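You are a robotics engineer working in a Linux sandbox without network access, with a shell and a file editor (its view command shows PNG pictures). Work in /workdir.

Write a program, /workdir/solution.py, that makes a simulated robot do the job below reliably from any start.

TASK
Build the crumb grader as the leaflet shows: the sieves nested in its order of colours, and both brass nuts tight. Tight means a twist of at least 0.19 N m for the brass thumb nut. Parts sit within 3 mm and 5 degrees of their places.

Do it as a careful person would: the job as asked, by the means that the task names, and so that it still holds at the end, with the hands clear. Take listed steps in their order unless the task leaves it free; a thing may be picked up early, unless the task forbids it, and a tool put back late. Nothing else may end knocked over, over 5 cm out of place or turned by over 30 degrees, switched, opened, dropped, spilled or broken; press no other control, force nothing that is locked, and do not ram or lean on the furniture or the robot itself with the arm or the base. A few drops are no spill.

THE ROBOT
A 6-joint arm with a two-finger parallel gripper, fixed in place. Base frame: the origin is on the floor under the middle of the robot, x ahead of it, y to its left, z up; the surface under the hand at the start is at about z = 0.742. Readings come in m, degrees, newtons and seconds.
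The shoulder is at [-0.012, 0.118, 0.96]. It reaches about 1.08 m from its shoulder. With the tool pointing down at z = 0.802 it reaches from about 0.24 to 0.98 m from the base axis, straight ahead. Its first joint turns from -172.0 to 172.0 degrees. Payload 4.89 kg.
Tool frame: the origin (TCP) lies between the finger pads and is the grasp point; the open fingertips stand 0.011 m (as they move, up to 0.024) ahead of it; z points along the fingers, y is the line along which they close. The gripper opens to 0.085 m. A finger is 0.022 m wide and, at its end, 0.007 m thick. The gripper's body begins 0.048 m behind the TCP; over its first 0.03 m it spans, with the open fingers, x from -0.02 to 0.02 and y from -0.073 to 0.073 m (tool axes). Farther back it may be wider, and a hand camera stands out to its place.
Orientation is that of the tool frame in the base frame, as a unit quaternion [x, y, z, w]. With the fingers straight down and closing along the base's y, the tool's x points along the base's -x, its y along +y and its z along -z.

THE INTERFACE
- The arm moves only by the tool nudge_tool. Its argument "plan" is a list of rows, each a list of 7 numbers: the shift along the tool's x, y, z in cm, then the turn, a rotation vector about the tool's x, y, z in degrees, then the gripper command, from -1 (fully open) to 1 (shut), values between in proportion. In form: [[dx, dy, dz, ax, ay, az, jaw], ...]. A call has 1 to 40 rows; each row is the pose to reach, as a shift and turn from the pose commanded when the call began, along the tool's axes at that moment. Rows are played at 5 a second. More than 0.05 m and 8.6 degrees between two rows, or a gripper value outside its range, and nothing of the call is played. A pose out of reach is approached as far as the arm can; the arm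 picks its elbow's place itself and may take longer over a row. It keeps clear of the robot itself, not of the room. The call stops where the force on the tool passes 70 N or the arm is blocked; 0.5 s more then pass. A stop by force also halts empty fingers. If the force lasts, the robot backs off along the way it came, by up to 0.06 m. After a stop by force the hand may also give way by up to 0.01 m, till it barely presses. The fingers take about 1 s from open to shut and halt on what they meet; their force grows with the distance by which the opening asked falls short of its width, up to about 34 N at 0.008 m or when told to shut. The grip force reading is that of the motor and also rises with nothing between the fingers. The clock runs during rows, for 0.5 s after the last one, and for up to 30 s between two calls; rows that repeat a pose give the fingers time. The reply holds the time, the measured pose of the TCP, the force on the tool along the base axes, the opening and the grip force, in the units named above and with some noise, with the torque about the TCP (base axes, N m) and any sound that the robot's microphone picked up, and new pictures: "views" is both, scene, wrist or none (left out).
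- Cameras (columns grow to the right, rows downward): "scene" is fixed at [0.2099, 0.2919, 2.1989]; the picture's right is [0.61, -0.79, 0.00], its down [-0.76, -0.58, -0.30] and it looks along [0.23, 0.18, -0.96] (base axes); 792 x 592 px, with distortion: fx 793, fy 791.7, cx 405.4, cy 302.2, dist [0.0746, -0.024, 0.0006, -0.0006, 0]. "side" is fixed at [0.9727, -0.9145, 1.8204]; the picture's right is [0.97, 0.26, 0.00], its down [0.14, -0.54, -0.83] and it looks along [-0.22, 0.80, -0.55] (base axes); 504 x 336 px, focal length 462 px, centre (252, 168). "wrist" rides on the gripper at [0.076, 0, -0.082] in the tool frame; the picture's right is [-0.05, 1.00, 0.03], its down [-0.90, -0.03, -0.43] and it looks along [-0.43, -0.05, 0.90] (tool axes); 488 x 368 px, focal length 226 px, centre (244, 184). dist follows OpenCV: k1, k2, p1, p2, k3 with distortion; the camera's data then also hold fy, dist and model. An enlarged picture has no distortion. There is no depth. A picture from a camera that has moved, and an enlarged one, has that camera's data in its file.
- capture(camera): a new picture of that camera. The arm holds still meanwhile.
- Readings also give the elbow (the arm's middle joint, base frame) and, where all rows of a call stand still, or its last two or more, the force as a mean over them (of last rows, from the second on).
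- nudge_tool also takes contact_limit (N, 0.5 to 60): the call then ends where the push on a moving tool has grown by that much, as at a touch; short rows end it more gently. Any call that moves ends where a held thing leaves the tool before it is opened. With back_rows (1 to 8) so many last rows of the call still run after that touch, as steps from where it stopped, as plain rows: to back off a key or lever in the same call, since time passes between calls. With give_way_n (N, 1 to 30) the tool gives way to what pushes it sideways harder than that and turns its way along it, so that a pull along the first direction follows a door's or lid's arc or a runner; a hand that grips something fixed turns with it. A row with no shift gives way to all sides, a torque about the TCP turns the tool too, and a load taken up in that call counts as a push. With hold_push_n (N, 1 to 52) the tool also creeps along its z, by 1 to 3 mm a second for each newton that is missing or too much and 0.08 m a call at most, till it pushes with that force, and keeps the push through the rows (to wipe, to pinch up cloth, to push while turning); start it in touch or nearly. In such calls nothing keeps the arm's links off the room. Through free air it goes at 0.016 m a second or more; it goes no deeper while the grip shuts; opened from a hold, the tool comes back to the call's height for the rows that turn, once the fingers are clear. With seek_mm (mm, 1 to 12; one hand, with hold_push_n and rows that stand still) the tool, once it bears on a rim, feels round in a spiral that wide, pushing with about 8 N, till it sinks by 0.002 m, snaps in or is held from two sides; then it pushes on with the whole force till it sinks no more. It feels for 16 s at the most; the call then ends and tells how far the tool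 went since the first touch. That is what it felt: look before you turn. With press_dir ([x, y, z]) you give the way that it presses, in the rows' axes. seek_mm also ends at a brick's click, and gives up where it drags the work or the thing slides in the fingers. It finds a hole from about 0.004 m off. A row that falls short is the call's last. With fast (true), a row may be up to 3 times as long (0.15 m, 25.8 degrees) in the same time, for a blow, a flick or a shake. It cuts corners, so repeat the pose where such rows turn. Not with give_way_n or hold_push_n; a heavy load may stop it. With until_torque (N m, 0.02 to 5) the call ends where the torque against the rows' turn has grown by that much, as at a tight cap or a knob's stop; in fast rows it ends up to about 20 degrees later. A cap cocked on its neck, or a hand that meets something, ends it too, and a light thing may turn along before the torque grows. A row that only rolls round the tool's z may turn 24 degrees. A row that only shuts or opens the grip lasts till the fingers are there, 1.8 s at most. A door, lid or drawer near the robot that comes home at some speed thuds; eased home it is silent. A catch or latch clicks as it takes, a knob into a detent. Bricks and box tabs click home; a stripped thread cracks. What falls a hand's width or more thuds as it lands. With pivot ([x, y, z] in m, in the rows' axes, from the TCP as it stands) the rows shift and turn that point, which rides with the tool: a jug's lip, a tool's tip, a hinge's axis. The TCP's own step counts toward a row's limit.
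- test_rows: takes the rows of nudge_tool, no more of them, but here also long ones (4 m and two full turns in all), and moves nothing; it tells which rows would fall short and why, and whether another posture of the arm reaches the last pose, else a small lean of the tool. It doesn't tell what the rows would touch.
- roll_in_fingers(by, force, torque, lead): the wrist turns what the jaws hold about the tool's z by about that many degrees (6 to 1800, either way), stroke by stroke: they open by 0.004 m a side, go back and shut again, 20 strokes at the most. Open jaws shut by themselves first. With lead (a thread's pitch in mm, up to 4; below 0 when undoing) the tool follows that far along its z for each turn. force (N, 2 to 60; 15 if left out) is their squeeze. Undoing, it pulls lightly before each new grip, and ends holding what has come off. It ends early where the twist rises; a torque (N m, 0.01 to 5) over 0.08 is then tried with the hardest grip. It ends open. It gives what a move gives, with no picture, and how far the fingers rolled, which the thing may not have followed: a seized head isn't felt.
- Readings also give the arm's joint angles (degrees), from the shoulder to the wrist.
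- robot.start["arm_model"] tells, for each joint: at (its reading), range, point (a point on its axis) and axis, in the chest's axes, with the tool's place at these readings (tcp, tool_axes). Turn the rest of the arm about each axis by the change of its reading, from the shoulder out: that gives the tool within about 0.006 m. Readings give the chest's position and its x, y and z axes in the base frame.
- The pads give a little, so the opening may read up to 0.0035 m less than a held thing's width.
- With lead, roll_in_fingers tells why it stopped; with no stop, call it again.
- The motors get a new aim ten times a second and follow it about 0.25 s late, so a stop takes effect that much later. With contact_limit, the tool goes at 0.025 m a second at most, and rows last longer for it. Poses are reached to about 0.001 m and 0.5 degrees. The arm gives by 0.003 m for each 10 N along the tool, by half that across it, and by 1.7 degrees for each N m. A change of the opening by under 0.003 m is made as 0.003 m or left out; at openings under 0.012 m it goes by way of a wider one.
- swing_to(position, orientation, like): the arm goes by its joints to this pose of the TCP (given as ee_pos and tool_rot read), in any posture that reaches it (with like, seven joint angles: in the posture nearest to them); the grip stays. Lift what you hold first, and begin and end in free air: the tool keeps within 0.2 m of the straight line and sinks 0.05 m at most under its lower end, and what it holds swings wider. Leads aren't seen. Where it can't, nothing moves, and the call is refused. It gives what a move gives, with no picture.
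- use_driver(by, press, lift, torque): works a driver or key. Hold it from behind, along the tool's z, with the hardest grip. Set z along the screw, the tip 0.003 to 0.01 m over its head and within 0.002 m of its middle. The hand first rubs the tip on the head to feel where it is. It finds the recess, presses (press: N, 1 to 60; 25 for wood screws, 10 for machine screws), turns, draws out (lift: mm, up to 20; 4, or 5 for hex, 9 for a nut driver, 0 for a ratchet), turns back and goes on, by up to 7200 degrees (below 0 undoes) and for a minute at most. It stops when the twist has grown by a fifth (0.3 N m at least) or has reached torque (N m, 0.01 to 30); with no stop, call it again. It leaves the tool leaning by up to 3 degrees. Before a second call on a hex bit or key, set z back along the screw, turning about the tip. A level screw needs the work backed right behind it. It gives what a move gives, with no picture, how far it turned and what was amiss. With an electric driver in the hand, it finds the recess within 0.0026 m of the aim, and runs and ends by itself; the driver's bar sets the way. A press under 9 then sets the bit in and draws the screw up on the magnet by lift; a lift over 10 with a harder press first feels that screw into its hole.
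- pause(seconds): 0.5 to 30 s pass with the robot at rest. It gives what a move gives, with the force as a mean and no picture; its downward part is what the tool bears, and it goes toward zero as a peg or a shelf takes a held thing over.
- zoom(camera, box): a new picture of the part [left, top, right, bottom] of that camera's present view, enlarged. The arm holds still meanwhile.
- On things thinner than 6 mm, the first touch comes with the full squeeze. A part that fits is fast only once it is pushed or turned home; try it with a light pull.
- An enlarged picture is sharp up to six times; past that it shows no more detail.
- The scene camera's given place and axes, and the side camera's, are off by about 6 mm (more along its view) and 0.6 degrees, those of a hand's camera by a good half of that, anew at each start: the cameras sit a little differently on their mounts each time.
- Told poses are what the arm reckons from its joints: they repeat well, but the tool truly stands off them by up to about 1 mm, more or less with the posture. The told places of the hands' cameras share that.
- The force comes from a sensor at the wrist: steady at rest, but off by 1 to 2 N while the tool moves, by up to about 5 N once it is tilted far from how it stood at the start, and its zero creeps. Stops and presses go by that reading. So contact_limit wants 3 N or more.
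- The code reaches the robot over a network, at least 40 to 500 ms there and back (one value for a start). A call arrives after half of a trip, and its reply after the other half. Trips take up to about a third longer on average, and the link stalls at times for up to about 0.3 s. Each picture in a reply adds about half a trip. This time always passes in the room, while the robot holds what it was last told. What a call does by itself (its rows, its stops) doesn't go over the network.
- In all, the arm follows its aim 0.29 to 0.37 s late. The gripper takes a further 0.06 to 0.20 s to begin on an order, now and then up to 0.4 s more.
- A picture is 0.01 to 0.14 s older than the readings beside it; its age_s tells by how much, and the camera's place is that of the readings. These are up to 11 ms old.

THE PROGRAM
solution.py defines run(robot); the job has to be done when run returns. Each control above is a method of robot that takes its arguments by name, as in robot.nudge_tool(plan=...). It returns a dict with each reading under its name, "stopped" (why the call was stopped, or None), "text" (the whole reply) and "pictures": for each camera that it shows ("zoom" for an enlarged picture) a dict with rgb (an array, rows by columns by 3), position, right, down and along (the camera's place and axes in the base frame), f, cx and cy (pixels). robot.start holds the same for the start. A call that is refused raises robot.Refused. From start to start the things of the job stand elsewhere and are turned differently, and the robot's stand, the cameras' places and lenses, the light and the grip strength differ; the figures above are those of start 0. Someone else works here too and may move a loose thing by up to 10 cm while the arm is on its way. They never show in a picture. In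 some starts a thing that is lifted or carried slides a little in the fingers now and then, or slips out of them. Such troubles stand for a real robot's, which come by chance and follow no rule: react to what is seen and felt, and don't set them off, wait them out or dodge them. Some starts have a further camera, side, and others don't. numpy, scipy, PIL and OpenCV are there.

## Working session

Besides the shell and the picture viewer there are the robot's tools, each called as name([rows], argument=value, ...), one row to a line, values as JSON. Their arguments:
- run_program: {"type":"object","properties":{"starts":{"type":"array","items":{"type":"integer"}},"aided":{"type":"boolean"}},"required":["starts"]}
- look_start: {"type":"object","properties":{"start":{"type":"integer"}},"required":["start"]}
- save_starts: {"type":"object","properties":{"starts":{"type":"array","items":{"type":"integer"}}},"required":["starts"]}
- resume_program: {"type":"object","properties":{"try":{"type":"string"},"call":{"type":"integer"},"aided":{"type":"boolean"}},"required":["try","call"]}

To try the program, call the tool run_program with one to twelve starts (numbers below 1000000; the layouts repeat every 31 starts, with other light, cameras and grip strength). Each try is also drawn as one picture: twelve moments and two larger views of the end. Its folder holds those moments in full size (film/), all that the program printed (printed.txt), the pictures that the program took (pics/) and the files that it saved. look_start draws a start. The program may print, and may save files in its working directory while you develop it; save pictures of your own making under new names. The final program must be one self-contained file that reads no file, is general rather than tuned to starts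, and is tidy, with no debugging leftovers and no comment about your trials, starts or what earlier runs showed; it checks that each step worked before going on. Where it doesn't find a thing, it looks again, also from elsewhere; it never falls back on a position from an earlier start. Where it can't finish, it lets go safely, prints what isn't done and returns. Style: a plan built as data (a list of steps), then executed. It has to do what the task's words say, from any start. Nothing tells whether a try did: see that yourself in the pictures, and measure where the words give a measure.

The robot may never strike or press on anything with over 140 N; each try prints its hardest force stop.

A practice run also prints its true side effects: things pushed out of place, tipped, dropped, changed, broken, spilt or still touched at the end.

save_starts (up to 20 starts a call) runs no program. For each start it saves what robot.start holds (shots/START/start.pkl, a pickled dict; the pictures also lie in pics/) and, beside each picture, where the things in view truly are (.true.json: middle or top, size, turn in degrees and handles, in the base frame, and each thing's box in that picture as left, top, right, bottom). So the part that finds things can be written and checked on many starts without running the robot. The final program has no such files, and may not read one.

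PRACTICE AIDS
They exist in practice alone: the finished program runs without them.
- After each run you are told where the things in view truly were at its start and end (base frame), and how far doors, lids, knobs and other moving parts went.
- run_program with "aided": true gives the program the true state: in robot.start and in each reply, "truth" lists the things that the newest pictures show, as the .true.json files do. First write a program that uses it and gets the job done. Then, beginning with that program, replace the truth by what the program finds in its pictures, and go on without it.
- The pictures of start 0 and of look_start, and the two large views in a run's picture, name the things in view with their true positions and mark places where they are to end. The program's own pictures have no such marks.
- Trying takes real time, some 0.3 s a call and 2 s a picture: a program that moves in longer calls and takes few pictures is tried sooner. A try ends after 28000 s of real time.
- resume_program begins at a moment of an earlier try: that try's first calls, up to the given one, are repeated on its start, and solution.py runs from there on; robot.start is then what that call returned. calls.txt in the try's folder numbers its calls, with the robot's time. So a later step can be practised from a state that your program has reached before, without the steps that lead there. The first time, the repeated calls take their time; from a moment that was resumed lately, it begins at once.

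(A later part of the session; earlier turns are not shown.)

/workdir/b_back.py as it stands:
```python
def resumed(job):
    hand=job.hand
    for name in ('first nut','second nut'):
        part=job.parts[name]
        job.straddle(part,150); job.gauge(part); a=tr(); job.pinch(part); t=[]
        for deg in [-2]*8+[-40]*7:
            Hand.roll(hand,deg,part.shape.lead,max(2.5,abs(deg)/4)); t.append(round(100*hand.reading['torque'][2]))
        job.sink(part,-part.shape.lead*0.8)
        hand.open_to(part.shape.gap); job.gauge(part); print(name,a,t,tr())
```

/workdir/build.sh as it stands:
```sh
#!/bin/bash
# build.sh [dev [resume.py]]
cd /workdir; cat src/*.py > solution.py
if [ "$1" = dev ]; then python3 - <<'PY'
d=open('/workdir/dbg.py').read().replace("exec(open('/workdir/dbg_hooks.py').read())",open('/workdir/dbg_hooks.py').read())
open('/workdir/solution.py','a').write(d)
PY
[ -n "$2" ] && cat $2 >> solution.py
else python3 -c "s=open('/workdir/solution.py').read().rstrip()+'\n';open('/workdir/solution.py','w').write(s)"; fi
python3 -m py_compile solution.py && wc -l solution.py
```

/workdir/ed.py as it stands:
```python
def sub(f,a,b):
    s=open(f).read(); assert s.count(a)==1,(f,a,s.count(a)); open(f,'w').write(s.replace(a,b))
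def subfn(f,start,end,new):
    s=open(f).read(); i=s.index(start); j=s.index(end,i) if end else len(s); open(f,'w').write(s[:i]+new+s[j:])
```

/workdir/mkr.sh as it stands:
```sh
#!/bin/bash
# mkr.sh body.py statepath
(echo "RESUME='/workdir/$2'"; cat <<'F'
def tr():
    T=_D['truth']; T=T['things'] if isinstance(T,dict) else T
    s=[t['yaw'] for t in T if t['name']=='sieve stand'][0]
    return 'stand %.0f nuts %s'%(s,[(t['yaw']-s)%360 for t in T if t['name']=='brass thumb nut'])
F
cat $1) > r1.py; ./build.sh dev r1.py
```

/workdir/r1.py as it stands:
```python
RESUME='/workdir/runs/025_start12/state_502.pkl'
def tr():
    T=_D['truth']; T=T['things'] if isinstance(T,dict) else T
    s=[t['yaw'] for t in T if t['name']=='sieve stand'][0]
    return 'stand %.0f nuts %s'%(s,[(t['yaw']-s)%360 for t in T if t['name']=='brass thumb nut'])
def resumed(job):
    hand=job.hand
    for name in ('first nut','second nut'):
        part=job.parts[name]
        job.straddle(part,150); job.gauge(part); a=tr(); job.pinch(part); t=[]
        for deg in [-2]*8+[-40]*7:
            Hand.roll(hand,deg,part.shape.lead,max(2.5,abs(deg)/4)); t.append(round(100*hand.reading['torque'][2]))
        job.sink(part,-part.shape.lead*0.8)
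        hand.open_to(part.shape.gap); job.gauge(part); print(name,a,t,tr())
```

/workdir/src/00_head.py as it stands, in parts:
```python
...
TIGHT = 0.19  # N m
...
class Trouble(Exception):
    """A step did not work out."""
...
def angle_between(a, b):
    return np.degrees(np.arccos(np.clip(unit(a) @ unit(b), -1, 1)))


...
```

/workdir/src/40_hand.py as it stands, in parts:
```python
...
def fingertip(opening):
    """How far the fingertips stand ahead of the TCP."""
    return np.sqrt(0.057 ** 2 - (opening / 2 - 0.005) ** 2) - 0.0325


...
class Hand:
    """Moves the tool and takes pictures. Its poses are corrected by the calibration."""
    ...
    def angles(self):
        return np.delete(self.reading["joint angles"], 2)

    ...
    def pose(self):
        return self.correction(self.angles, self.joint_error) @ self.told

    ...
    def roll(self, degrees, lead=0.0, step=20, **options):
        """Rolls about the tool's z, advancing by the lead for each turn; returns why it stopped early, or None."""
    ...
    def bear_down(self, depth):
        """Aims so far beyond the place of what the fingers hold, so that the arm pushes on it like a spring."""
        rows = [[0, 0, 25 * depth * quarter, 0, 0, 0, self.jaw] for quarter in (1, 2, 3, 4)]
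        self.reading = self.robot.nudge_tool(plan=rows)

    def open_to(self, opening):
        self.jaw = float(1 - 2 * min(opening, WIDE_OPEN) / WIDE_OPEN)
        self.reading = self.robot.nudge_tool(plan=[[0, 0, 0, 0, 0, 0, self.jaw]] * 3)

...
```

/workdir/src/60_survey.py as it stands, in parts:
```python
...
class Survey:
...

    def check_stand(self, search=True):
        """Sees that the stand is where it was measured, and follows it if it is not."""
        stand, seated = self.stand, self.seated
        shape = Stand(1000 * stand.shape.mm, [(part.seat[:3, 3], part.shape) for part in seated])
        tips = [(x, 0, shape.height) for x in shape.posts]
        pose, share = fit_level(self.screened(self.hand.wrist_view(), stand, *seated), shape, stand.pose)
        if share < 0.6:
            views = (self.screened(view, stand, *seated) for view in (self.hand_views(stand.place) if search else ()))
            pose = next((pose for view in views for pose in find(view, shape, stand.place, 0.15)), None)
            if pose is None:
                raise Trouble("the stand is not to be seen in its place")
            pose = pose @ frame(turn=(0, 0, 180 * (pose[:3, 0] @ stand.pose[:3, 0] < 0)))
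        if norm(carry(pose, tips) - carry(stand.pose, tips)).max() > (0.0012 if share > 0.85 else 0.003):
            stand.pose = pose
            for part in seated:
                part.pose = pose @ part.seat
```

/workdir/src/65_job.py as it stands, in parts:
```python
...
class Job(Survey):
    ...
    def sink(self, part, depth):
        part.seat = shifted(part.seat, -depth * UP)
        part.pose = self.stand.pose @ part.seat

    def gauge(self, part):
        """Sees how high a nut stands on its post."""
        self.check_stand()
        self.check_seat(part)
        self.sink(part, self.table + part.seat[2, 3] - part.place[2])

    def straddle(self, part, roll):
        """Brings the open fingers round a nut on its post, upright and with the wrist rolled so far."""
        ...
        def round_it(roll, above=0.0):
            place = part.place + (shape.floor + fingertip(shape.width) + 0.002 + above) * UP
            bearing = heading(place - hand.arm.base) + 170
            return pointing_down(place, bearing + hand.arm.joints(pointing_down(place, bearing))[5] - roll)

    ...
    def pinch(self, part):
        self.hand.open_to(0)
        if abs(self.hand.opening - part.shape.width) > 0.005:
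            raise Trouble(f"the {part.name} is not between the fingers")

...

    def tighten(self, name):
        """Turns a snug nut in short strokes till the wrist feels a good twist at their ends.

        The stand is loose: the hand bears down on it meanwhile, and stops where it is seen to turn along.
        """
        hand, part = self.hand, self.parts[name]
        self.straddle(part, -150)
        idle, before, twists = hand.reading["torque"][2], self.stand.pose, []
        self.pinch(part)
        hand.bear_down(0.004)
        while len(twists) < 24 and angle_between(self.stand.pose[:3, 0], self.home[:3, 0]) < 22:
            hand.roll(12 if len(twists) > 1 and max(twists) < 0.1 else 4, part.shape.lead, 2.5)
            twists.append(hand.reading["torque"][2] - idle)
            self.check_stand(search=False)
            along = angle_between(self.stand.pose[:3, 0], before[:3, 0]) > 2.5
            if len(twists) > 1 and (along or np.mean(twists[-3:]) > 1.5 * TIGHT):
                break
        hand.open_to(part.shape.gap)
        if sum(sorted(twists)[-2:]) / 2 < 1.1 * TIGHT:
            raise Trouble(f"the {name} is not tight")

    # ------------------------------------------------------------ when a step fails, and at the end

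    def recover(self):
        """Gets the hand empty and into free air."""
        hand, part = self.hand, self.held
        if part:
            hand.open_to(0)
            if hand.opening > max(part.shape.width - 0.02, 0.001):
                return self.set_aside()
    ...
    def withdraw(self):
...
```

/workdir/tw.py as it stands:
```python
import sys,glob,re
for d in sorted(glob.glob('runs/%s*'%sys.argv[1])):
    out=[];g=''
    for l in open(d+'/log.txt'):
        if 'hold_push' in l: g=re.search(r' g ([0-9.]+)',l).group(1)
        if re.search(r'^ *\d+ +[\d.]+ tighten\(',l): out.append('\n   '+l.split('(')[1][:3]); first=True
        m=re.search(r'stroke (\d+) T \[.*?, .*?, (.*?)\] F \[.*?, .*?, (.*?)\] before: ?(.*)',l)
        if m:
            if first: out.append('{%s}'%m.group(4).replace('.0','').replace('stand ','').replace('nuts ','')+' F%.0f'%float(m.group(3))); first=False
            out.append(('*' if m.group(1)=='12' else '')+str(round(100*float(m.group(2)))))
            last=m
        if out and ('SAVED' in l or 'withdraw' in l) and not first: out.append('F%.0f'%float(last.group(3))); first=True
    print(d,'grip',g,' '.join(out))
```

```bash
cd /workdir && python3 tw.py 025; cat runs/026_start12/printed.txt runs/027_start12/printed.txt
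```

```text
runs/025_start0 grip 34.2 
   sec {-55 [238, 153]} F9 7 8 *11 11 10 1 13 12 19 16 19 19 22 20 21 22 27 29 32 F5 
   fir {-55 [174, 152]} F8 28 22 19 13 -2 14 31 34 37 F5 
   sec {-55 [174, 143]} F8 25 18 13 6 8 27 34 38 F4
runs/025_start10 grip 84.7 
   sec {-57 [68, 246]} F7 12 13 12 15 18 15 15 17 23 21 26 21 26 28 29 F4 
   fir {-57 [13, 246]} F8 21 28 11 29 28 32 F6 
   sec {-57 [10, 228]} F9 32 35 F7
runs/025_start11 grip 36.6 
   sec {-91 [358, 293]} F10 18 12 16 23 23 24 25 23 31 32 F9 
   fir {-91 [323, 289]} F12 15 18 24 24 24 23 29 27 33 F9 
   sec {-91 [323, 257]} F13 20 24 38 38 F13
runs/025_start12 grip 61.3 
   sec {-152 [91, 197]} F9 9 7 *10 6 14 13 15 16 23 19 12 13 23 24 27 23 26 26 67 F8 
   fir {-152 [20, 193]} F9 29 28 33 F8 
   sec {-152 [20, 185]} F10 70 57 F10
runs/025_start13 grip 69.2 
   sec {-29 [221, 326]} F10 7 15 11 20 21 19 23 17 27 17 26 20 22 30 30 26 F5 
   fir {-29 [218, 267]} F9 17 15 18 17 18 25 25 21 21 28 31 34 F9 
   sec {-29 [175, 264]} F7 40 43 F10
runs/025_start6 grip 66.3 
   sec {82 [7, 311]} F9 10 11 *19 16 1 7 13 15 12 21 F5 
   sec {79 [7, 266]} F6 21 26 26 21 27 31 29 F8 
   fir {75 [4, 246]} F11 15 25 22 24 20 22 18 F9 
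   sec {73 [340, 243]} F5 24 35 34 21 F9
runs/025_start7 grip 83.7 
   sec {-84 [266, 167]} F12 9 9 *9 *15 12 20 13 23 13 20 25 17 21 30 25 20 36 F12 
   fir {-88 [190, 164]} F12 13 30 30 21 33 32 31 F6 
   sec {-90 [187, 141]} F10 33 44 F5
runs/025_start9 grip 91.6 
   sec {-131 [356, 27]} F10 13 18 24 20 18 30 33 23 F10 
   fir {-131 [333, 24]} F8 38 33 F10 
   sec {-131 [333, 20]} F10 16 26 36 32 43 F6
first nut stand -152 nuts [20.0, 185.0] [35, 29, 41, 31, 45, 28, 43, 43, 56, 29, 40, 56, 49, 56, 49, 68] stand -152 nuts [19.0, 101.0] h157.40
second nut stand -152 nuts [19.0, 101.0] [69, 49, 20, 62, 86] stand -152 nuts [19.0, 101.0] h157.86
first nut stand -152 nuts [19.0, 101.0] [66, 52, 60, 53, 59, 57, 85, 67, 43, 19] stand -152 nuts [19.0, 68.0] h157.46
second nut stand -152 nuts [19.0, 68.0] [70, 24, 24, 65, 86, 68, 49, 22, 69, 86] stand -152 nuts [19.0, 68.0] h157.64
second nut stand -152 nuts [19.0, 68.0] [-26, -33, -36, -26, -23, -27, -26, -27, -20, -20, -20, -18] stand -152 nuts [82.0, 68.0] h157.68
second nut stand -152 nuts [82.0, 68.0] [25, 29, 35, 21, 40, 34, 30, 31, 44, 40, 70, 50, 20, 62, 85, 61, 47, 22, 64, 85] stand -152 nuts [19.0, 68.0] h157.67
first nut stand -152 nuts [219.0, 254.0] [-3, -3, -2] stand -152 nuts [219.0, 193.0] h159.72
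first nut stand -152 nuts [219.0, 193.0] [-2, -3, -1] stand -152 nuts [219.0, 133.0] h161.04
first nut stand -152 nuts [219.0, 133.0] [-2, -1, -1] stand -152 nuts [219.0, 73.0] h162.16
second nut stand -152 nuts [219.0, 73.0] [-1, -1, -1, 2, 0, 1, 0, 3, 1, 2, -1, 2, 2, 2, 1, 1, 1, 2, 2, 1, 2, 4, -1, 4, 9] stand -152 nuts [281.0, 73.0] h157.47
second nut stand -152 nuts [281.0, 73.0] [8, 10, 11, 14, 14, 20, 23, 24, 26, 30, 26, 34, 111] stand -152 nuts [135.0, 73.0] h156.65
second nut stand -152 nuts [135.0, 73.0] [-14, -4, -1] stand -152 nuts [74.0, 73.0] h157.56
second nut stand -152 nuts [74.0, 73.0] [1, -1, -1] stand -152 nuts [13.0, 73.0] h158.78
second nut stand -152 nuts [13.0, 73.0] [0, -2, -3] stand -152 nuts [313.0, 73.0] h159.48
second nut stand -152 nuts [313.0, 73.0] [-3, -2, -1] stand -152 nuts [252.0, 73.0] h160.76
first nut stand -152 nuts [252.0, 73.0] [-1, 1, 2] stand -152 nuts [252.0, 133.0] h161.35
first nut stand -152 nuts [252.0, 133.0] [-1, 0, 2] stand -152 nuts [252.0, 193.0] h160.28
first nut stand -152 nuts [252.0, 193.0] [2, -2, -2] stand -152 nuts [252.0, 253.0] h158.99
first nut stand -152 nuts [252.0, 253.0] [0, 2, -1] stand -152 nuts [252.0, 313.0] h158.27
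first nut stand -152 nuts [252.0, 313.0] [2, 0, 1, 0, 1, 0, 0, 2, 1, 4, 4, 5, 6, 7, 8, 10, 11, 13, 15, 20, 21, 25, 24, 32, 34] stand -152 nuts [252.0, 15.0] h157.39
first nut stand -152 nuts [252.0, 15.0] [32, 50] stand -152 nuts [252.0, 352.0] h156.96
```

```bash
cd /workdir && cp runs/019_start4/state_346.pkl runs/019_start4/state_355.pkl && ./mkr.sh b_back.py runs/019_start4/state_355.pkl
```

```text
1888 solution.py
```

resume_program(try="runs/019_start4", call=355, aided=true)

```text
start 4: the program ran to its end; ended at 918 s after 60 calls; force stops 0; side effects: the hand isn't clear of wj stand; wj thumb0 was turned back after it was tightened; picture: runs/029_start4/film.png
truly, at the start (base frame, m): sieve stand middle [0.624, 0.009, 0.826], turned 69.0 degrees; bottom pan middle [0.628, 0.197, 0.764], turned -70.0 degrees; blue sieve middle [0.483, 0.542, 0.764], turned -81.0 degrees; green sieve middle [0.83, 0.233, 0.764], turned 33.0 degrees; yellow sieve middle [0.656, -0.385, 0.764], turned 79.0 degrees; red sieve middle [0.518, -0.169, 0.764], turned -170.0 degrees; sieve lid middle [0.93, -0.416, 0.764], turned 104.0 degrees; clamp bar middle [0.917, 0.43, 0.754], turned -122.0 degrees; brass thumb nut middle [0.696, -0.231, 0.758], turned 105.0 degrees; brass thumb nut middle [0.73, -0.124, 0.758], turned -63.0 degrees
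truly, at the end (base frame, m): sieve stand middle [0.624, 0.009, 0.826], turned 69.0 degrees; bottom pan middle [0.624, 0.009, 0.78], turned -23.0 degrees; blue sieve middle [0.624, 0.009, 0.802], turned 167.0 degrees; green sieve middle [0.624, 0.009, 0.825], turned 52.0 degrees; yellow sieve middle [0.624, 0.01, 0.847], turned 138.0 degrees; red sieve middle [0.624, 0.009, 0.869], turned -131.0 degrees; sieve lid middle [0.624, 0.01, 0.891], turned 123.0 degrees; clamp bar middle [0.624, 0.01, 0.891], turned -111.0 degrees; brass thumb nut middle [0.647, 0.069, 0.904], turned -149.0 degrees; brass thumb nut middle [0.601, -0.051, 0.905], turned 110.0 degrees; grader leaflet middle [0.898, -0.049, 0.89], turned -86.0 degrees
first nut stand 69 nuts [207.0, 105.0] [-42, -38, -26, -36, -35, -30, -41, -26, -20, -8, -1, -2, -1, 0, -2] stand 69 nuts [142.0, 105.0]
second nut stand 69 nuts [142.0, 105.0] [-2, 0, 0, -2, -1, 0, 0, 0, -2, 1, 1, -1, 0, -1, -1] stand 69 nuts [142.0, 41.0]
```

```bash
cd /workdir && sed "s/('first nut','second nut')/('second nut',)/" b_back.py > b_back2.py && sed "s/('first nut','second nut')/('first nut',)/" b_back.py > b_back1.py && ./mkr.sh b_back2.py runs/019_start4/state_355.pkl
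```

```text
1888 solution.py
```

resume_program(try="runs/019_start4", call=355, aided=true)

```text
start 4: the program ran to its end; ended at 869 s after 25 calls; force stops 0; side effects: the hand isn't clear of wj thumb1; wj thumb1 was turned back after it was tightened; picture: runs/030_start4/film.png
truly, at the start (base frame, m): sieve stand middle [0.624, 0.009, 0.826], turned 69.0 degrees; bottom pan middle [0.628, 0.197, 0.764], turned -70.0 degrees; blue sieve middle [0.483, 0.542, 0.764], turned -81.0 degrees; green sieve middle [0.83, 0.233, 0.764], turned 33.0 degrees; yellow sieve middle [0.656, -0.385, 0.764], turned 79.0 degrees; red sieve middle [0.518, -0.169, 0.764], turned -170.0 degrees; sieve lid middle [0.93, -0.416, 0.764], turned 104.0 degrees; clamp bar middle [0.917, 0.43, 0.754], turned -122.0 degrees; brass thumb nut middle [0.696, -0.231, 0.758], turned 105.0 degrees; brass thumb nut middle [0.73, -0.124, 0.758], turned -63.0 degrees
truly, at the end (base frame, m): sieve stand middle [0.624, 0.009, 0.826], turned 69.0 degrees; bottom pan middle [0.624, 0.01, 0.78], turned -23.0 degrees; blue sieve middle [0.624, 0.009, 0.802], turned 167.0 degrees; green sieve middle [0.624, 0.009, 0.825], turned 52.0 degrees; yellow sieve middle [0.624, 0.01, 0.847], turned 138.0 degrees; red sieve middle [0.624, 0.01, 0.869], turned -131.0 degrees; sieve lid middle [0.624, 0.01, 0.892], turned 123.0 degrees; clamp bar middle [0.624, 0.01, 0.891], turned -111.0 degrees; brass thumb nut middle [0.647, 0.069, 0.904], turned -82.0 degrees; brass thumb nut middle [0.601, -0.051, 0.905], turned 110.0 degrees; grader leaflet middle [0.898, -0.049, 0.89], turned -86.0 degrees
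second nut stand 69 nuts [207.0, 105.0] [-22, -21, -28, -23, -17, -20, -17, -14, -11, -5, -4, -2, -2, -4, -1] stand 69 nuts [209.0, 41.0]
```

```bash
cd /workdir && ls runs/025_start12/*.pkl | tail -4; ./mkr.sh b_back1.py runs/025_start12/state_502.pkl
```

```text
runs/025_start12/state_412.pkl
runs/025_start12/state_437.pkl
runs/025_start12/state_480.pkl
runs/025_start12/state_502.pkl
1888 solution.py
```

resume_program(try="runs/025_start12", call=502, aided=true)

```text
start 12: the program ran to its end; ended at 891 s after 24 calls; force stops 0; side effects: the hand isn't clear of wj stand; wj thumb1 was turned back after it was tightened; picture: runs/031_start12/film.png
truly, at the start (base frame, m): sieve stand middle [0.448, 0.328, 0.819], turned -152.0 degrees; bottom pan middle [0.374, 0.616, 0.755], turned -35.0 degrees; blue sieve middle [0.529, 0.544, 0.755], turned 156.0 degrees; green sieve middle [0.292, 0.455, 0.755], turned 83.0 degrees; yellow sieve middle [0.304, 0.725, 0.755], turned -118.0 degrees; red sieve middle [0.798, 0.113, 0.755], turned 161.0 degrees; sieve lid middle [0.567, 0.196, 0.755], turned -66.0 degrees; clamp bar middle [0.451, 0.859, 0.745], turned -171.0 degrees; brass thumb nut middle [0.708, 0.273, 0.749], turned -140.0 degrees; brass thumb nut middle [0.884, 0.304, 0.749], turned -3.0 degrees
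truly, at the end (base frame, m): sieve stand middle [0.448, 0.328, 0.819], turned -152.0 degrees; bottom pan middle [0.449, 0.328, 0.772], turned -56.0 degrees; blue sieve middle [0.449, 0.329, 0.795], turned 144.0 degrees; green sieve middle [0.449, 0.328, 0.818], turned 62.0 degrees; yellow sieve middle [0.449, 0.329, 0.84], turned -165.0 degrees; red sieve middle [0.448, 0.329, 0.863], turned -170.0 degrees; sieve lid middle [0.449, 0.329, 0.886], turned -48.0 degrees; clamp bar middle [0.448, 0.328, 0.885], turned -152.0 degrees; brass thumb nut middle [0.39, 0.297, 0.899], turned -132.0 degrees; brass thumb nut middle [0.507, 0.36, 0.9], turned -30.0 degrees; grader leaflet middle [0.713, 0.583, 0.882], turned -51.0 degrees
first nut stand -152 nuts [20.0, 185.0] [-10, -30, -25, -23, -13, -15, -13, -14, -9, -4, -4, -2, -4, -2, -3] stand -152 nuts [20.0, 122.0]
```

```bash
cd /workdir; grep -n "SAVED" runs/025_start12/log.txt | tail -5; grep -n "SAVED\|withdraw" runs/025_start6/log.txt | tail -7; ./mkr.sh b_back.py runs/025_start12/state_437.pkl
```

```text
323: 376  709.2 SAVED before run_down
347: 412  762.7 SAVED before run_down
366: 437  796.4 SAVED before tighten
426: 480  831.8 SAVED before tighten
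442: 502  860.8 SAVED before tighten
351: 432  929.9 SAVED before run_down
370: 458  965.6 SAVED before tighten
401: 483  993.7 SAVED before recover
405: 484  996.4 SAVED before tighten
433: 510 1029.2 SAVED before tighten
461: 537 1065.0 SAVED before tighten
479: 556 1091.8 withdraw()
1888 solution.py
```

resume_program(try="runs/025_start12", call=437, aided=true)

```text
start 12: the program ran to its end; ended at 874 s after 58 calls; force stops 0; side effects: the hand isn't clear of wj clamp; wj thumb0 was turned back after it was tightened; picture: runs/032_start12/film.png
truly, at the start (base frame, m): sieve stand middle [0.448, 0.328, 0.819], turned -152.0 degrees; bottom pan middle [0.374, 0.616, 0.755], turned -35.0 degrees; blue sieve middle [0.529, 0.544, 0.755], turned 156.0 degrees; green sieve middle [0.292, 0.455, 0.755], turned 83.0 degrees; yellow sieve middle [0.304, 0.725, 0.755], turned -118.0 degrees; red sieve middle [0.798, 0.113, 0.755], turned 161.0 degrees; sieve lid middle [0.567, 0.196, 0.755], turned -66.0 degrees; clamp bar middle [0.451, 0.859, 0.745], turned -171.0 degrees; brass thumb nut middle [0.708, 0.273, 0.749], turned -140.0 degrees; brass thumb nut middle [0.884, 0.304, 0.749], turned -3.0 degrees
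truly, at the end (base frame, m): sieve stand middle [0.448, 0.328, 0.819], turned -152.0 degrees; bottom pan middle [0.449, 0.328, 0.772], turned -56.0 degrees; blue sieve middle [0.449, 0.329, 0.795], turned 144.0 degrees; green sieve middle [0.45, 0.328, 0.818], turned 62.0 degrees; yellow sieve middle [0.449, 0.329, 0.84], turned -165.0 degrees; red sieve middle [0.448, 0.329, 0.863], turned -170.0 degrees; sieve lid middle [0.449, 0.329, 0.886], turned -48.0 degrees; clamp bar middle [0.449, 0.328, 0.885], turned -152.0 degrees; brass thumb nut middle [0.39, 0.297, 0.9], turned -121.0 degrees; brass thumb nut middle [0.507, 0.36, 0.9], turned -21.0 degrees; grader leaflet middle [0.713, 0.583, 0.882], turned -51.0 degrees
first nut stand -152 nuts [95.0, 197.0] [-15, -5, -13, -10, -1, -4, -14, -5, -7, -2, -2, -1, 0, -2, 0] stand -152 nuts [95.0, 131.0]
second nut stand -152 nuts [95.0, 131.0] [-2, -3, -2, -3, -2, -3, -2, -1, -2, -2, -2, 0, -1, -2, 2] stand -152 nuts [31.0, 131.0]
```

```bash
cd /workdir && ./mkr.sh b_back1.py runs/025_start6/state_537.pkl
```

```text
1888 solution.py
```

resume_program(try="runs/025_start6", call=537, aided=true)

```text
start 6: the program ran to its end; ended at 1101 s after 25 calls; force stops 0; side effects: the hand isn't clear of wj clamp; wj thumb0 was turned back after it was tightened; picture: runs/033_start6/film.png
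truly, at the start (base frame, m): sieve stand middle [0.733, 0.101, 0.83], turned 82.0 degrees; bottom pan middle [0.697, -0.085, 0.764], turned -98.0 degrees; blue sieve middle [0.549, -0.142, 0.764], turned -68.0 degrees; green sieve middle [0.573, 0.187, 0.764], turned 69.0 degrees; yellow sieve middle [0.624, 0.57, 0.764], turned 173.0 degrees; red sieve middle [0.742, 0.355, 0.764], turned 123.0 degrees; sieve lid middle [0.691, -0.353, 0.764], turned 30.0 degrees; clamp bar middle [0.799, 0.502, 0.754], turned -28.0 degrees; brass thumb nut middle [0.867, -0.368, 0.758], turned 20.0 degrees; brass thumb nut middle [0.805, -0.061, 0.758], turned 45.0 degrees
truly, at the end (base frame, m): sieve stand middle [0.741, 0.1, 0.83], turned 76.0 degrees; bottom pan middle [0.741, 0.099, 0.782], turned -2.0 degrees; blue sieve middle [0.741, 0.099, 0.805], turned -12.0 degrees; green sieve middle [0.74, 0.1, 0.829], turned 95.0 degrees; yellow sieve middle [0.741, 0.1, 0.852], turned 161.0 degrees; red sieve middle [0.741, 0.099, 0.876], turned 117.0 degrees; sieve lid middle [0.741, 0.1, 0.9], turned 56.0 degrees; clamp bar middle [0.741, 0.099, 0.899], turned -104.0 degrees; brass thumb nut middle [0.758, 0.166, 0.914], turned -12.0 degrees; brass thumb nut middle [0.724, 0.033, 0.912], turned -38.0 degrees; grader leaflet middle [0.977, 0.108, 0.888], turned -95.0 degrees
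first nut stand 73 nuts [341.0, 246.0] [-14, -16, -9, -11, -7, 1, -9, -13, -6, -4, -4, -1, -1, 0, 0] stand 76 nuts [272.0, 246.0]
```

```bash
cd /workdir
cat > b_e1.py <<'E'
def resumed(job):
    hand=job.hand
    part=job.parts['first nut']
    for rep in range(3):
        job.straddle(part,-150); job.gauge(part); a=tr(); job.pinch(part); t=[]
        for k in range(28):
            Hand.roll(hand,10,part.shape.lead,5.1); t.append(round(100*hand.reading['torque'][2]))
            if np.mean(t[-3:])>5.5 and k>1: break
        job.sink(part,part.shape.lead*10*len(t)/360)
        hand.open_to(part.shape.gap); job.gauge(part); print(a,t,tr())
        if len(t)<28: break
    job.straddle(part,150); job.pinch(part); t=[]
    for deg in [-2]*4+[-70]*4:
        Hand.roll(hand,deg,part.shape.lead,max(5.1,abs(deg)/4)); t.append(round(100*hand.reading['torque'][2]))
    hand.open_to(part.shape.gap); print(t)
E
./mkr.sh b_e1.py runs/025_start12/state_376.pkl
```

```text
1894 solution.py
```

resume_program(try="runs/025_start12", call=376, aided=true)

```text
start 12: the program ran to its end; ended at 809 s after 79 calls; force stops 0; side effects: the hand isn't clear of wj clamp; wj thumb1 was turned back after it was tightened; picture: runs/034_start12/film.png
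truly, at the start (base frame, m): sieve stand middle [0.448, 0.328, 0.819], turned -152.0 degrees; bottom pan middle [0.374, 0.616, 0.755], turned -35.0 degrees; blue sieve middle [0.529, 0.544, 0.755], turned 156.0 degrees; green sieve middle [0.292, 0.455, 0.755], turned 83.0 degrees; yellow sieve middle [0.304, 0.725, 0.755], turned -118.0 degrees; red sieve middle [0.798, 0.113, 0.755], turned 161.0 degrees; sieve lid middle [0.567, 0.196, 0.755], turned -66.0 degrees; clamp bar middle [0.451, 0.859, 0.745], turned -171.0 degrees; brass thumb nut middle [0.708, 0.273, 0.749], turned -140.0 degrees; brass thumb nut middle [0.884, 0.304, 0.749], turned -3.0 degrees
truly, at the end (base frame, m): sieve stand middle [0.448, 0.328, 0.819], turned -152.0 degrees; bottom pan middle [0.449, 0.328, 0.772], turned -56.0 degrees; blue sieve middle [0.449, 0.329, 0.795], turned 144.0 degrees; green sieve middle [0.45, 0.329, 0.818], turned 62.0 degrees; yellow sieve middle [0.449, 0.329, 0.84], turned -165.0 degrees; red sieve middle [0.448, 0.329, 0.863], turned -170.0 degrees; sieve lid middle [0.449, 0.329, 0.886], turned -48.0 degrees; clamp bar middle [0.448, 0.329, 0.885], turned -152.0 degrees; brass thumb nut middle [0.39, 0.297, 0.899], turned 67.0 degrees; brass thumb nut middle [0.507, 0.36, 0.9], turned -10.0 degrees; grader leaflet middle [0.713, 0.583, 0.882], turned -51.0 degrees
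stand -152 nuts [219.0, 254.0] [2, 0, 2, 1, 3, 2, 2, 1, 1, 1, 0, -1, 2, 1, 0, 2, 0, 2, 1, 0, 1, 0, -3, 2, 1, 2, 0, 2] stand -152 nuts [219.0, 333.0]
stand -152 nuts [219.0, 333.0] [0, -1, -1, 0, 2, 2, 2, 2, 4, 3, 9, 5] stand -152 nuts [219.0, 214.0]
[-7, -5, -5, -4, -1, -1, -3, -2]
```

```bash
cd /workdir && cat runs/034*/printed.txt
```

```text
stand -152 nuts [219.0, 254.0] [2, 0, 2, 1, 3, 2, 2, 1, 1, 1, 0, -1, 2, 1, 0, 2, 0, 2, 1, 0, 1, 0, -3, 2, 1, 2, 0, 2] stand -152 nuts [219.0, 333.0]
stand -152 nuts [219.0, 333.0] [0, -1, -1, 0, 2, 2, 2, 2, 4, 3, 9, 5] stand -152 nuts [219.0, 214.0]
[-7, -5, -5, -4, -1, -1, -3, -2]
```

```bash
cd /workdir; cat src/30_shapes.py
```

```text
# ---------------------------------------------------------------- the things
# Each has its origin under its middle. Sizes are in mm at scale 1; the scale is measured on the stand.

class Stand:
    """The plate with its two posts, and the (place, shape) pairs of the parts that it bears."""
    cell, yaws = 0.002, range(0, 180, 4)

    def __init__(self, scale, load=()):
        self.mm = mm = scale / 1000
        self.load = load
        self.radius, self.plate, self.height = 115 * mm, 18 * mm, 166.5 * mm
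        self.posts = 70 * mm, -70 * mm
        self.solids = [Box((-94.5 * mm, -64.5 * mm, 0), (94.5 * mm, 64.5 * mm, 17.5 * mm)),
                       Tube(54 * mm, 0, 23.5 * mm, 50 * mm)] + [Tube(4 * mm, 0, 165.5 * mm, x=x) for x in self.posts]
        self.solids += [Shifted(solid, place) for place, shape in load for solid in shape.solids]
        self.outline = np.vstack([circle(54.5 * mm, 20 * mm, count=20, shade=1),
                                  circle(49 * mm, 20 * mm, hole=True, count=20, shade=1),
                                  rectangle(95 * mm, 65 * mm, 20 * mm, 0.02, shade=-1)])

    def edges(self, eye):
        mm = self.mm
        rows = [in_outline(circle(radius * mm, height * mm, hole=hole, shade=1), eye, face)
                for radius, hole in ((54.35, False), (49.7, True)) for height, face in ((23.8, 1), (18, -1))]
        rows.append(in_outline(rectangle(94.75 * mm, 64.65 * mm, 17.5 * mm, shade=-1, weight=0.5), eye, 1))
        for x in self.posts:
            rows += [flanks(3.95 * mm, 32 * mm, 150 * mm, eye, x, count=16, weight=0.6),
                     circle(3 * mm, self.height, x, count=16)]
        rows += [shape.edges(eye - place) + np.pad(place, (0, 8)) for place, shape in self.load if shape.on_posts]
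        return np.vstack(rows)

    def looks_right(self, view, pose):
        plate, table = (rectangle(x * self.mm, y * self.mm, self.plate) for x, y in ((88, 60), (115, 85)))
        return lightness(view, pose, plate) > lightness(view, pose, table) + 0.1


class Leaflet:
    """A sheet that leans back over a flat foot; its origin is under the middle of its lower edge."""
    cell, yaws = 0.006, range(0, 360, 3)
    SLANT, ASPECT = 60.1, 0.72
    STEP_PANELS = ((0.67, 0.08, 0.76, 0.19), (0.91, 0.08, 0.99, 0.19), (0.19, 0.37, 0.28, 0.48), (0.43, 0.37, 0.52, 0.48))
    STACK_PANEL = (0.415, 0.785, 0.46, 0.92)

    def __init__(self, width):
        self.width = width
        self.sheet = frame((0, 0, 0.003), (self.SLANT, 0, 0))
        self.solids = []
        self.outline = edge_rows(np.linspace(-0.47, 0.47, 24)[:, None] * [width, 0, 0], [1, 0, 0], [0, -1, 0], -1)

    def edges(self, eye):
        rows = rectangle(self.width / 2, self.width * self.ASPECT / 2, 0, 0.012, shade=-1)
        rows[:, 1] += self.width * self.ASPECT / 2
        rows[:, :9] = (rows[:, :9].reshape(-1, 3) @ self.sheet[:3, :3].T).reshape(-1, 9)
        rows[:, :3] += self.sheet[:3, 3]
        return rows

    def panel(self, left, top, right, bottom, count=60):
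        """A grid of points on the sheet, row by row; the bounds are shares of its width and height."""
        across, down = (axis.ravel() for axis in np.meshgrid(np.linspace(left, right, count), np.linspace(top, bottom, count)))
        return carry(self.sheet, np.c_[across - 0.5, (1 - down) * self.ASPECT, 0 * down] * self.width)

    def bodies(self, pose):
        width = self.width
        return [(pose @ self.sheet, [Box((-width / 2, 0, -0.004), (width / 2, self.ASPECT * width, 0))]),
                (pose, [Box((-width / 2, 0, 0), (width / 2, 0.46 * width, 0.004)),
                        Box((-0.33 * width, 0.24 * width, 0), (0.33 * width, 0.44 * width, 0.44 * width))])]


class Part:
    """What the loose parts share.

    width: across the grip. gap: the opening for taking it. floor: how low the fingertips go on it.
    entry: how far it sinks into its seat. hull: balls (x, y, z, radius) that wrap it.
    turns: the headings that it may have in its seat. play: how far it may shift and turn in the fingers.
    roll: the angle of the last joint that suits it. hook: a place in it by which it can be dragged.
    """
    cell, yaws, turns, roll, hook, on_posts = 0.002, (0,), range(0, 360, 10), 0, None, False
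    play = np.array([0.008, 0.001, 0.008, 2, 20, 0.01])

    def squared(self, grip):
        """Its pose in the tool frame once the pads have shut on it and turned it flat against them."""
        return grip

    def held_well(self, grip):
        return angle_between(grip[:3, 2], -UP) < 17

    def holds(self):
        """Where it can be pinched: (cost, place, heading of the tool's x, tip angles)."""
        return [(0, (0, 0, (self.floor + self.height) / 2), yaw, (0,)) for yaw in range(0, 360, 15)]


def balls(rows, radius):
    return np.c_[rows[:, :3], np.full(len(rows), radius)]


class Ring(Part):
    """A sieve or, in grey, the bottom pan. It is wider than the jaws open, so it is taken by its wall."""
    play = np.array([0.008, 0.0015, 0.008, 10, 15, 0.01])

    def __init__(self, scale, colour):
        self.mm = mm = scale / 1000
        self.colour = colour
        self.radius, self.height, self.entry = 51.5 * mm, 30.6 * mm, 7 * mm
        self.width, self.gap, self.floor = 0.002, 0.022, 13 * mm
        self.solids = [Tube(50.5 * mm, 7.5 * mm, self.height, 49.5 * mm), Tube(47 * mm, 0, 7 * mm)]
        self.outline = circle(51 * mm, self.height, count=32)
        self.hull = np.vstack([balls(circle(46 * mm, height * mm, count=28), 6 * mm) for height in (6, 25)]
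                              + [balls(circle(22 * mm, 12 * mm, count=6), 12 * mm)])

    def edges(self, eye):
        mm = self.mm
        ledge = (9 if self.colour == "grey" else 7.3) * mm
        return np.vstack([circle(51.4 * mm, self.height), circle(49.2 * mm, self.height, hole=True),
                          circle(45.8 * mm, ledge, hole=True, weight=0.5),
                          in_outline(circle(51.2 * mm, 7.4 * mm, weight=0.5), eye, -1)])

    def looks_right(self, view, pose):
        wall = np.vstack([circle(50 * self.mm, height * self.mm) for height in (22, 29)])
        knob, round_it = (lightness(view, pose, circle(r * self.mm, z * self.mm)) for r, z in ((5, 22), (32, 10)))
        return colour_share(view, pose, wall, self.colour) > 0.6 and (self.colour != "grey" or knob > round_it - 0.28)

    def holds(self):
        return [(0, carry(frame(turn=(0, 0, turn)), (50 * self.mm, 0, 22 * self.mm)), turn + 90 * side,
                 side * np.array([0, 8, 16, 24, 30]))
                for turn in range(0, 360, 15) for side in (1, -1)]

    def squared(self, grip):
        pinch = frame((0, 0, fingertip(self.width) - 0.008))
        return pinch @ frame(turn=(-np.degrees(np.arcsin(grip[1, 2])), 0, 0)) @ inverse(pinch) @ grip


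class Lid(Part):
    def __init__(self, scale):
        self.mm = mm = scale / 1000
        self.radius, self.height, self.entry, self.top = 51.5 * mm, 32.1 * mm, 7 * mm, 10.1 * mm
        self.width, self.gap, self.floor = 20.5 * mm, 0.04, 14 * mm
        self.solids = [Tube(50.5 * mm, 0, self.top), Tube(10 * mm, 0, 30.5 * mm)]
        self.outline = circle(51 * mm, self.top, count=32)
        self.hull = np.vstack([balls(circle(r * mm, 6 * mm, count=count), 6 * mm) for r, count in ((46, 28), (25, 8))])

    def edges(self, eye):
        mm = self.mm
        return np.vstack([circle(50.6 * mm, self.top), circle(8.5 * mm, self.height, count=24, weight=0.5),
                          in_outline(circle(10.3 * mm, self.top, count=24, shade=1), eye, -1),
                          flanks(10.3 * mm, 12 * mm, 29 * mm, eye, count=8, shade=1)])

    def looks_right(self, view, pose):
        disc = circle(32 * self.mm, self.top)
        knob = lightness(view, pose, circle(5 * self.mm, 22 * self.mm))
        return knob < lightness(view, pose, disc) - 0.28 and colour_share(view, pose, self.outline, "grey") > 0.4


class Bar(Part):
    yaws, turns, hook, on_posts = range(0, 180, 3), (0, 180), (0, 0, 0.0035), True
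    play = np.array([0.012, 0.001, 0.005, 6, 15, 4])

    def __init__(self, scale):
        self.mm = mm = scale / 1000
        self.radius, self.height, self.entry = 87 * mm, 10 * mm, 22 * mm
        self.width, self.gap, self.floor = 38 * mm, 0.056, 0.002
        self.solids = [Box((-85 * mm, -19 * mm, 0), (85 * mm, 19 * mm, self.height))]
        self.outline = np.vstack([rectangle(85 * mm, 19 * mm, self.height, 0.01), circle(12 * mm, self.height, count=10)])
        self.hull = balls(rectangle(80 * mm, 14 * mm, 5 * mm, 0.008), 5.5 * mm)

    def edges(self, eye):
        mm = self.mm
        return np.vstack([rectangle(85 * mm, 19 * mm, self.height, 0.004), circle(12.05 * mm, self.height, count=32),
                          in_outline(rectangle(85 * mm, 19 * mm, 0, weight=0.4), eye, -1)]
                         + [circle(4.7 * mm, self.height, x * mm, count=16) for x in (70, -70)])

    def looks_right(self, view, pose):
        face, round_it = (rectangle(x * self.mm, y * self.mm, self.height) for x, y in ((58, 14), (98, 34)))
        dark = lightness(view, pose, face) < lightness(view, pose, round_it) + 0.15
        return dark and colour_share(view, pose, face, "grey") > 0.8

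    def holds(self):
        return [(abs(along) / 6, (along * self.mm, 0, 6 * self.mm), yaw, (0, 4, -4))
                for along in (0, 25, -25, 50, -50, 72, -72) for yaw in (0, 180)]

    def held_well(self, grip):
        return angle_between(grip[:3, 2], -UP) < 10 and abs(grip[0, 3]) < 0.035


class Nut(Part):
    cell, roll, on_posts = 0.0015, -90, True

    def __init__(self, scale):
        self.mm = mm = scale / 1000
        self.radius, self.height, self.entry, self.lead = 14 * mm, 19 * mm, 2 * mm, 1.25 * mm
        self.width, self.gap, self.floor = 27.6 * mm, 0.042, 6 * mm
        self.solids = [Tube(12.8 * mm, 7 * mm, self.height), Tube(8 * mm, 0, 7 * mm)]
        self.outline = circle(13.3 * mm, self.height, count=20)
        self.hull = np.vstack([balls(circle(8 * mm, 13 * mm, count=8), 6.5 * mm), [0, 0, 8 * mm, 8 * mm]])

    def edges(self, eye):
        mm = self.mm
        return np.vstack([circle(12.8 * mm, self.height), in_outline(circle(13.6 * mm, 7 * mm), eye, -1),
                          flanks(13.85 * mm, 9 * mm, 17 * mm, eye, count=6),
                          in_outline(circle(8 * mm, 0, count=36), eye, -1)])

    def looks_right(self, view, pose):
        inside, outside = (colour_share(view, pose, circle(r * self.mm, 16 * self.mm), "yellow") for r in (8, 24))
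        return inside > 0.7 and outside < 0.35

    def held_well(self, grip):
        return angle_between(grip[:3, 2], -UP) < 3 and norm(grip[:2, 3]) < 0.0015


def leaflet_fits(view, stand_place):
    """What may be a leaflet that faces the stand: (share of its outline that fits, shape, pose)."""
    fits = []
    guess, view = Leaflet(0.42), copy.copy(view)
    print_size = 1 + 2 * int(0.005 / view.pixel_size(stand_place) + 0.5)
    view.tone = cv2.morphologyEx(view.tone, cv2.MORPH_CLOSE, np.ones((print_size, print_size)))
    for pose in scan(view, guess, stand_place, 0.55, 24):
        if carry(inverse(pose), stand_place)[1] < 0:
            trials = [pose @ frame((x, 0, 0), (0, 0, turn)) @ scaled(size)
                      for x in spread(0.09, 0.006) for turn in spread(3, 1.5) for size in 1 + spread(0.1, 0.02)]
            fits.append(fit_leaflet(view, guess, best_pose(view, guess, pose, trials, 0.004)))
    return fits


def fit_leaflet(view, shape, pose):
    def arrange(values):
        return [pose @ frame((*values[:2], 0), (values[4], 0, values[2])) @ scaled(1 + values[3])]

    values, share = fit_edges([view], shape, arrange, np.zeros(5), [0.01, 0.01, 2, 0.03, 0.3], (8, 5, 3, 2))
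    pose = arrange(values)[0]
    sheet = carry(pose, shape.panel(0, 0, 1, 1, 20))
    before = edge_rows(shape.outline[:, :3] - [0, 0.02, 0], 0, 0)
    light = lightness(view, np.eye(4), sheet) > lightness(view, pose, before) + 0.1
    size = norm(pose[:3, 0])
    return share * light * view.shows(sheet).mean(), Leaflet(shape.width * size), pose @ scaled(1 / size)


def read_order(view, shape, pose):
    """The sieves' colours from the bottom up, where the finished stack and the steps in view agree; else None."""
    points = carry(pose, shape.panel(*shape.STACK_PANEL))
    names, heights = colours_at(view, points), points[view.shows(points), 2]
    steps = []
    for panel in shape.STEP_PANELS:
        points = carry(pose, shape.panel(*panel))
        seen = colours_at(view, points)
        colour = max(HUES, key=lambda name: np.sum(seen == name))
        steps.append(colour if len(seen) > 0.9 * len(points) and np.sum(seen == colour) > 0.015 * len(points) else None)
    if set(steps) == set(HUES):
        return steps
    if min(np.sum(names == colour) for colour in HUES) < 40:
        return None
    order = sorted(HUES, key=lambda colour: np.median(heights[names == colour]))
    return order if all(step in (None, colour) for step, colour in zip(steps, order)) else None
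```

```bash
cd /workdir && python3 - <<'E'
from ed import *
f='src/65_job.py'
sub(f,"fingertip(shape.width) + 0.002 + above","fingertip(shape.width) + 0.003 + above")
subfn(f,"    def tighten(self, name):","    # ------------------------------------------------------------ when a step fails",'''    def tighten(self, name):
        """Turns a snug nut in short strokes till the wrist feels well over the twist asked for at their ends.

        The stand is loose: the hand bears down on it meanwhile, and stops where it is seen to turn along.
        """
        hand, part = self.hand, self.parts[name]
        self.straddle(part, -150)
        idle, before, twists, firm = hand.reading["torque"][2], self.stand.pose, [], 0
        self.pinch(part)
        hand.bear_down(0.007)
        while len(twists) < 40 and hand.angles[5] < 150 and self.stand_turn(self.home) < 24:
            hand.roll(12 if len(twists) > 1 and max(twists) < 0.1 else 4, part.shape.lead, 2.5)
            twists.append(hand.reading["torque"][2] - idle)
            firm += twists[-1] > 1.3 * TIGHT
            self.check_stand(search=False)
            if firm == 10 or (firm > 2 and (np.mean(twists[-3:]) > 1.9 * TIGHT or self.stand_turn(before) > 4)):
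                break
        hand.open_to(part.shape.gap)
        if sum(twist > 1.1 * TIGHT for twist in twists) < 3:
            raise Trouble(f"the {name} is not tight")

''')
f='src/60_survey.py'
sub(f,"    def check_stand(self, search=True):",'''    def stand_turn(self, since):
        return angle_between(self.stand.pose[:3, 0], since[:3, 0])

    def check_stand(self, search=True):''')
E
cat > b_t.py <<'E'
def resumed(job):
    for n in ('second nut','first nut','second nut'): job.tighten(n)
    job.withdraw()
E
./mkr.sh b_t.py runs/025_start6/state_458.pkl
```

```text
1885 solution.py
```

resume_program(try="runs/025_start6", call=458, aided=true)

```text
start 6: the program ran to its end; ended at 1101 s after 111 calls; force stops 0; side effects: none; picture: runs/035_start6/film.png
truly, at the start (base frame, m): sieve stand middle [0.733, 0.101, 0.83], turned 82.0 degrees; bottom pan middle [0.697, -0.085, 0.764], turned -98.0 degrees; blue sieve middle [0.549, -0.142, 0.764], turned -68.0 degrees; green sieve middle [0.573, 0.187, 0.764], turned 69.0 degrees; yellow sieve middle [0.624, 0.57, 0.764], turned 173.0 degrees; red sieve middle [0.742, 0.355, 0.764], turned 123.0 degrees; sieve lid middle [0.691, -0.353, 0.764], turned 30.0 degrees; clamp bar middle [0.799, 0.502, 0.754], turned -28.0 degrees; brass thumb nut middle [0.867, -0.368, 0.758], turned 20.0 degrees; brass thumb nut middle [0.805, -0.061, 0.758], turned 45.0 degrees
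truly, at the end (base frame, m): sieve stand middle [0.739, 0.1, 0.83], turned 65.0 degrees; bottom pan middle [0.739, 0.1, 0.781], turned -13.0 degrees; blue sieve middle [0.739, 0.1, 0.805], turned -23.0 degrees; green sieve middle [0.738, 0.1, 0.828], turned 84.0 degrees; yellow sieve middle [0.739, 0.101, 0.852], turned 150.0 degrees; red sieve middle [0.739, 0.1, 0.875], turned 106.0 degrees; sieve lid middle [0.739, 0.101, 0.899], turned 45.0 degrees; clamp bar middle [0.739, 0.1, 0.898], turned -115.0 degrees; brass thumb nut middle [0.768, 0.162, 0.912], turned 25.0 degrees; brass thumb nut middle [0.71, 0.038, 0.912], turned -80.0 degrees
```

```bash
cd /workdir && python3 tw.py 035; grep stroke runs/035*/log.txt | sed 's/  */ /g' | cut -c1-110 | awk 'NR%3==0'
```

```text
runs/035_start6 grip  
   sec {82 [7, 311]} F12 12 5 *14 19 14 15 9 9 18 22 18 25 21 24 19 29 26 30 33 F14 
   fir {76 [4, 237]} F12 21 20 21 18 19 25 30 27 27 33 19 29 38 F12 
   sec {69 [321, 235]} F14 35 42 24 28 26 36 38 F15
 467 978.6 stroke 12 T [0.33, 0.17, 0.14] F [-2.8, -1.7, 16.4] before: stand 82 nuts [7.0, 295.0]
 473 984.1 stroke 4 T [0.15, 0.33, 0.15] F [-2.8, -1.1, 17.1] before: stand 81 nuts [7.0, 284.0]
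 479 989.6 stroke 4 T [0.06, -0.03, 0.18] F [2.2, -0.2, 12.5] before: stand 80 nuts [7.0, 273.0]
 485 994.9 stroke 4 T [-0.03, -0.71, 0.25] F [-2.4, -0.3, 11.2] before: stand 79 nuts [7.0, 262.0]
 491 1000.2 stroke 4 T [-0.09, -0.61, 0.19] F [-3.5, -1.7, 11.5] before: stand 78 nuts [7.0, 252.0]
 497 1005.4 stroke 4 T [0.12, 0.65, 0.3] F [-3.9, -1.1, 15.3] before: stand 77 nuts [7.0, 241.0]
 516 1034.6 stroke 4 T [-0.42, 0.59, 0.2] F [2.5, 1.5, 12.7] before: stand 76 nuts [0.0, 237.0]
 522 1040.1 stroke 4 T [-0.15, 0.41, 0.19] F [-1.1, 0.8, 13.0] before: stand 75 nuts [348.0, 237.0]
 528 1045.5 stroke 4 T [0.09, -0.5, 0.27] F [3.3, 0.9, 6.8] before: stand 74 nuts [337.0, 237.0]
 534 1051.0 stroke 4 T [0.05, 0.53, 0.19] F [-1.9, -0.1, 13.7] before: stand 72 nuts [327.0, 237.0]
 552 1077.9 stroke 4 T [0.45, -0.4, 0.35] F [-3.6, -0.5, 14.2] before: stand 69 nuts [321.0, 235.0]
 558 1083.2 stroke 4 T [0.05, 0.46, 0.28] F [-4.2, 0.2, 17.5] before: stand 68 nuts [320.0, 224.0]
 564 1088.4 stroke 4 T [0.03, 0.8, 0.38] F [-2.6, 0.1, 15.4] before: stand 65 nuts [321.0, 216.0]
```

```bash
cd /workdir && cat > b_t2.py <<'E'
def resumed(job):
    hand=job.hand
    for name,short in (('second nut',0.003),('first nut',0.02)):
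        part=job.parts[name]
        job.straddle(part,-150); a=tr()
        hand.open_to(part.shape.width-short); hand.open_to(part.shape.width-short)
        print('grip',hand.reading['grasp_force'],hand.opening)
        hand.bear_down(0.007); t=[]
        for k in range(14):
            Hand.roll(hand,10,part.shape.lead,5.1); t.append(round(100*hand.reading['torque'][2]))
            T,F=hand.reading['torque'],hand.reading['contact_force']
            job.check_stand(False); print(T,F,tr())
            if np.mean(t[-2:])>33: break
        hand.open_to(part.shape.gap); job.check_stand(); print(name,a,t,tr())
E
./mkr.sh b_t2.py runs/025_start6/state_458.pkl
```

```text
1896 solution.py
```

resume_program(try="runs/025_start6", call=458, aided=true)

```text
start 6: the program ran to its end; ended at 1026 s after 50 calls; force stops 0; side effects: the hand isn't clear of wj thumb0; picture: runs/036_start6/film.png
truly, at the start (base frame, m): sieve stand middle [0.733, 0.101, 0.83], turned 82.0 degrees; bottom pan middle [0.697, -0.085, 0.764], turned -98.0 degrees; blue sieve middle [0.549, -0.142, 0.764], turned -68.0 degrees; green sieve middle [0.573, 0.187, 0.764], turned 69.0 degrees; yellow sieve middle [0.624, 0.57, 0.764], turned 173.0 degrees; red sieve middle [0.742, 0.355, 0.764], turned 123.0 degrees; sieve lid middle [0.691, -0.353, 0.764], turned 30.0 degrees; clamp bar middle [0.799, 0.502, 0.754], turned -28.0 degrees; brass thumb nut middle [0.867, -0.368, 0.758], turned 20.0 degrees; brass thumb nut middle [0.805, -0.061, 0.758], turned 45.0 degrees
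truly, at the end (base frame, m): sieve stand middle [0.73, 0.102, 0.83], turned 79.0 degrees; bottom pan middle [0.731, 0.101, 0.781], turned 1.0 degrees; blue sieve middle [0.73, 0.101, 0.805], turned -9.0 degrees; green sieve middle [0.73, 0.102, 0.828], turned 98.0 degrees; yellow sieve middle [0.73, 0.102, 0.852], turned 164.0 degrees; red sieve middle [0.73, 0.101, 0.875], turned 120.0 degrees; sieve lid middle [0.73, 0.102, 0.899], turned 59.0 degrees; clamp bar middle [0.731, 0.102, 0.898], turned -101.0 degrees; brass thumb nut middle [0.744, 0.169, 0.912], turned 30.0 degrees; brass thumb nut middle [0.717, 0.034, 0.912], turned -54.0 degrees; grader leaflet middle [0.977, 0.108, 0.888], turned -95.0 degrees
grip 19.1 0.026
[0.02, -0.02, 0.17] [-2.4, -0.3, 14.3] stand 82 nuts [7.0, 305.0]
[0.08, 0.25, 0.21] [-2.0, -0.4, 15.8] stand 82 nuts [7.0, 295.0]
[0.04, 0.12, 0.21] [-1.9, -0.1, 14.8] stand 82 nuts [7.0, 285.0]
[0.08, 0.23, 0.27] [-1.6, -0.2, 14.8] stand 82 nuts [7.0, 276.0]
[0.05, 0.25, 0.3] [-1.4, -0.4, 15.2] stand 82 nuts [7.0, 266.0]
[0.08, 0.1, 0.28] [-2.4, -0.1, 15.3] stand 82 nuts [7.0, 256.0]
[0.0, 0.15, 0.3] [-1.8, -0.5, 15.4] stand 82 nuts [7.0, 246.0]
[-0.03, 0.13, 0.34] [-2.1, 0.0, 15.7] stand 82 nuts [7.0, 236.0]
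[-0.04, 0.06, 0.39] [-2.6, -0.3, 15.1] stand 82 nuts [7.0, 227.0]
second nut stand 82 nuts [7.0, 315.0] [17, 21, 21, 27, 30, 28, 30, 34, 39] stand 82 nuts [7.0, 227.0]
grip 65.6 0.0268
[-0.07, 0.15, 0.28] [-1.5, -0.4, 13.6] stand 81 nuts [358.0, 227.0]
[-0.3, 0.24, 0.31] [3.8, 1.5, 12.1] stand 81 nuts [348.0, 227.0]
[0.32, -0.49, 0.34] [-1.7, -2.0, 14.4] stand 81 nuts [338.0, 227.0]
[-0.26, 0.17, 0.3] [4.7, -0.4, 10.9] stand 80 nuts [330.0, 227.0]
[0.05, -0.68, 0.36] [0.8, 0.9, 11.6] stand 80 nuts [320.0, 227.0]
[0.04, -0.91, 0.32] [1.0, 1.1, 9.5] stand 79 nuts [311.0, 227.0]
first nut stand 82 nuts [7.0, 227.0] [28, 31, 34, 30, 36, 32] stand 79 nuts [311.0, 227.0]
```

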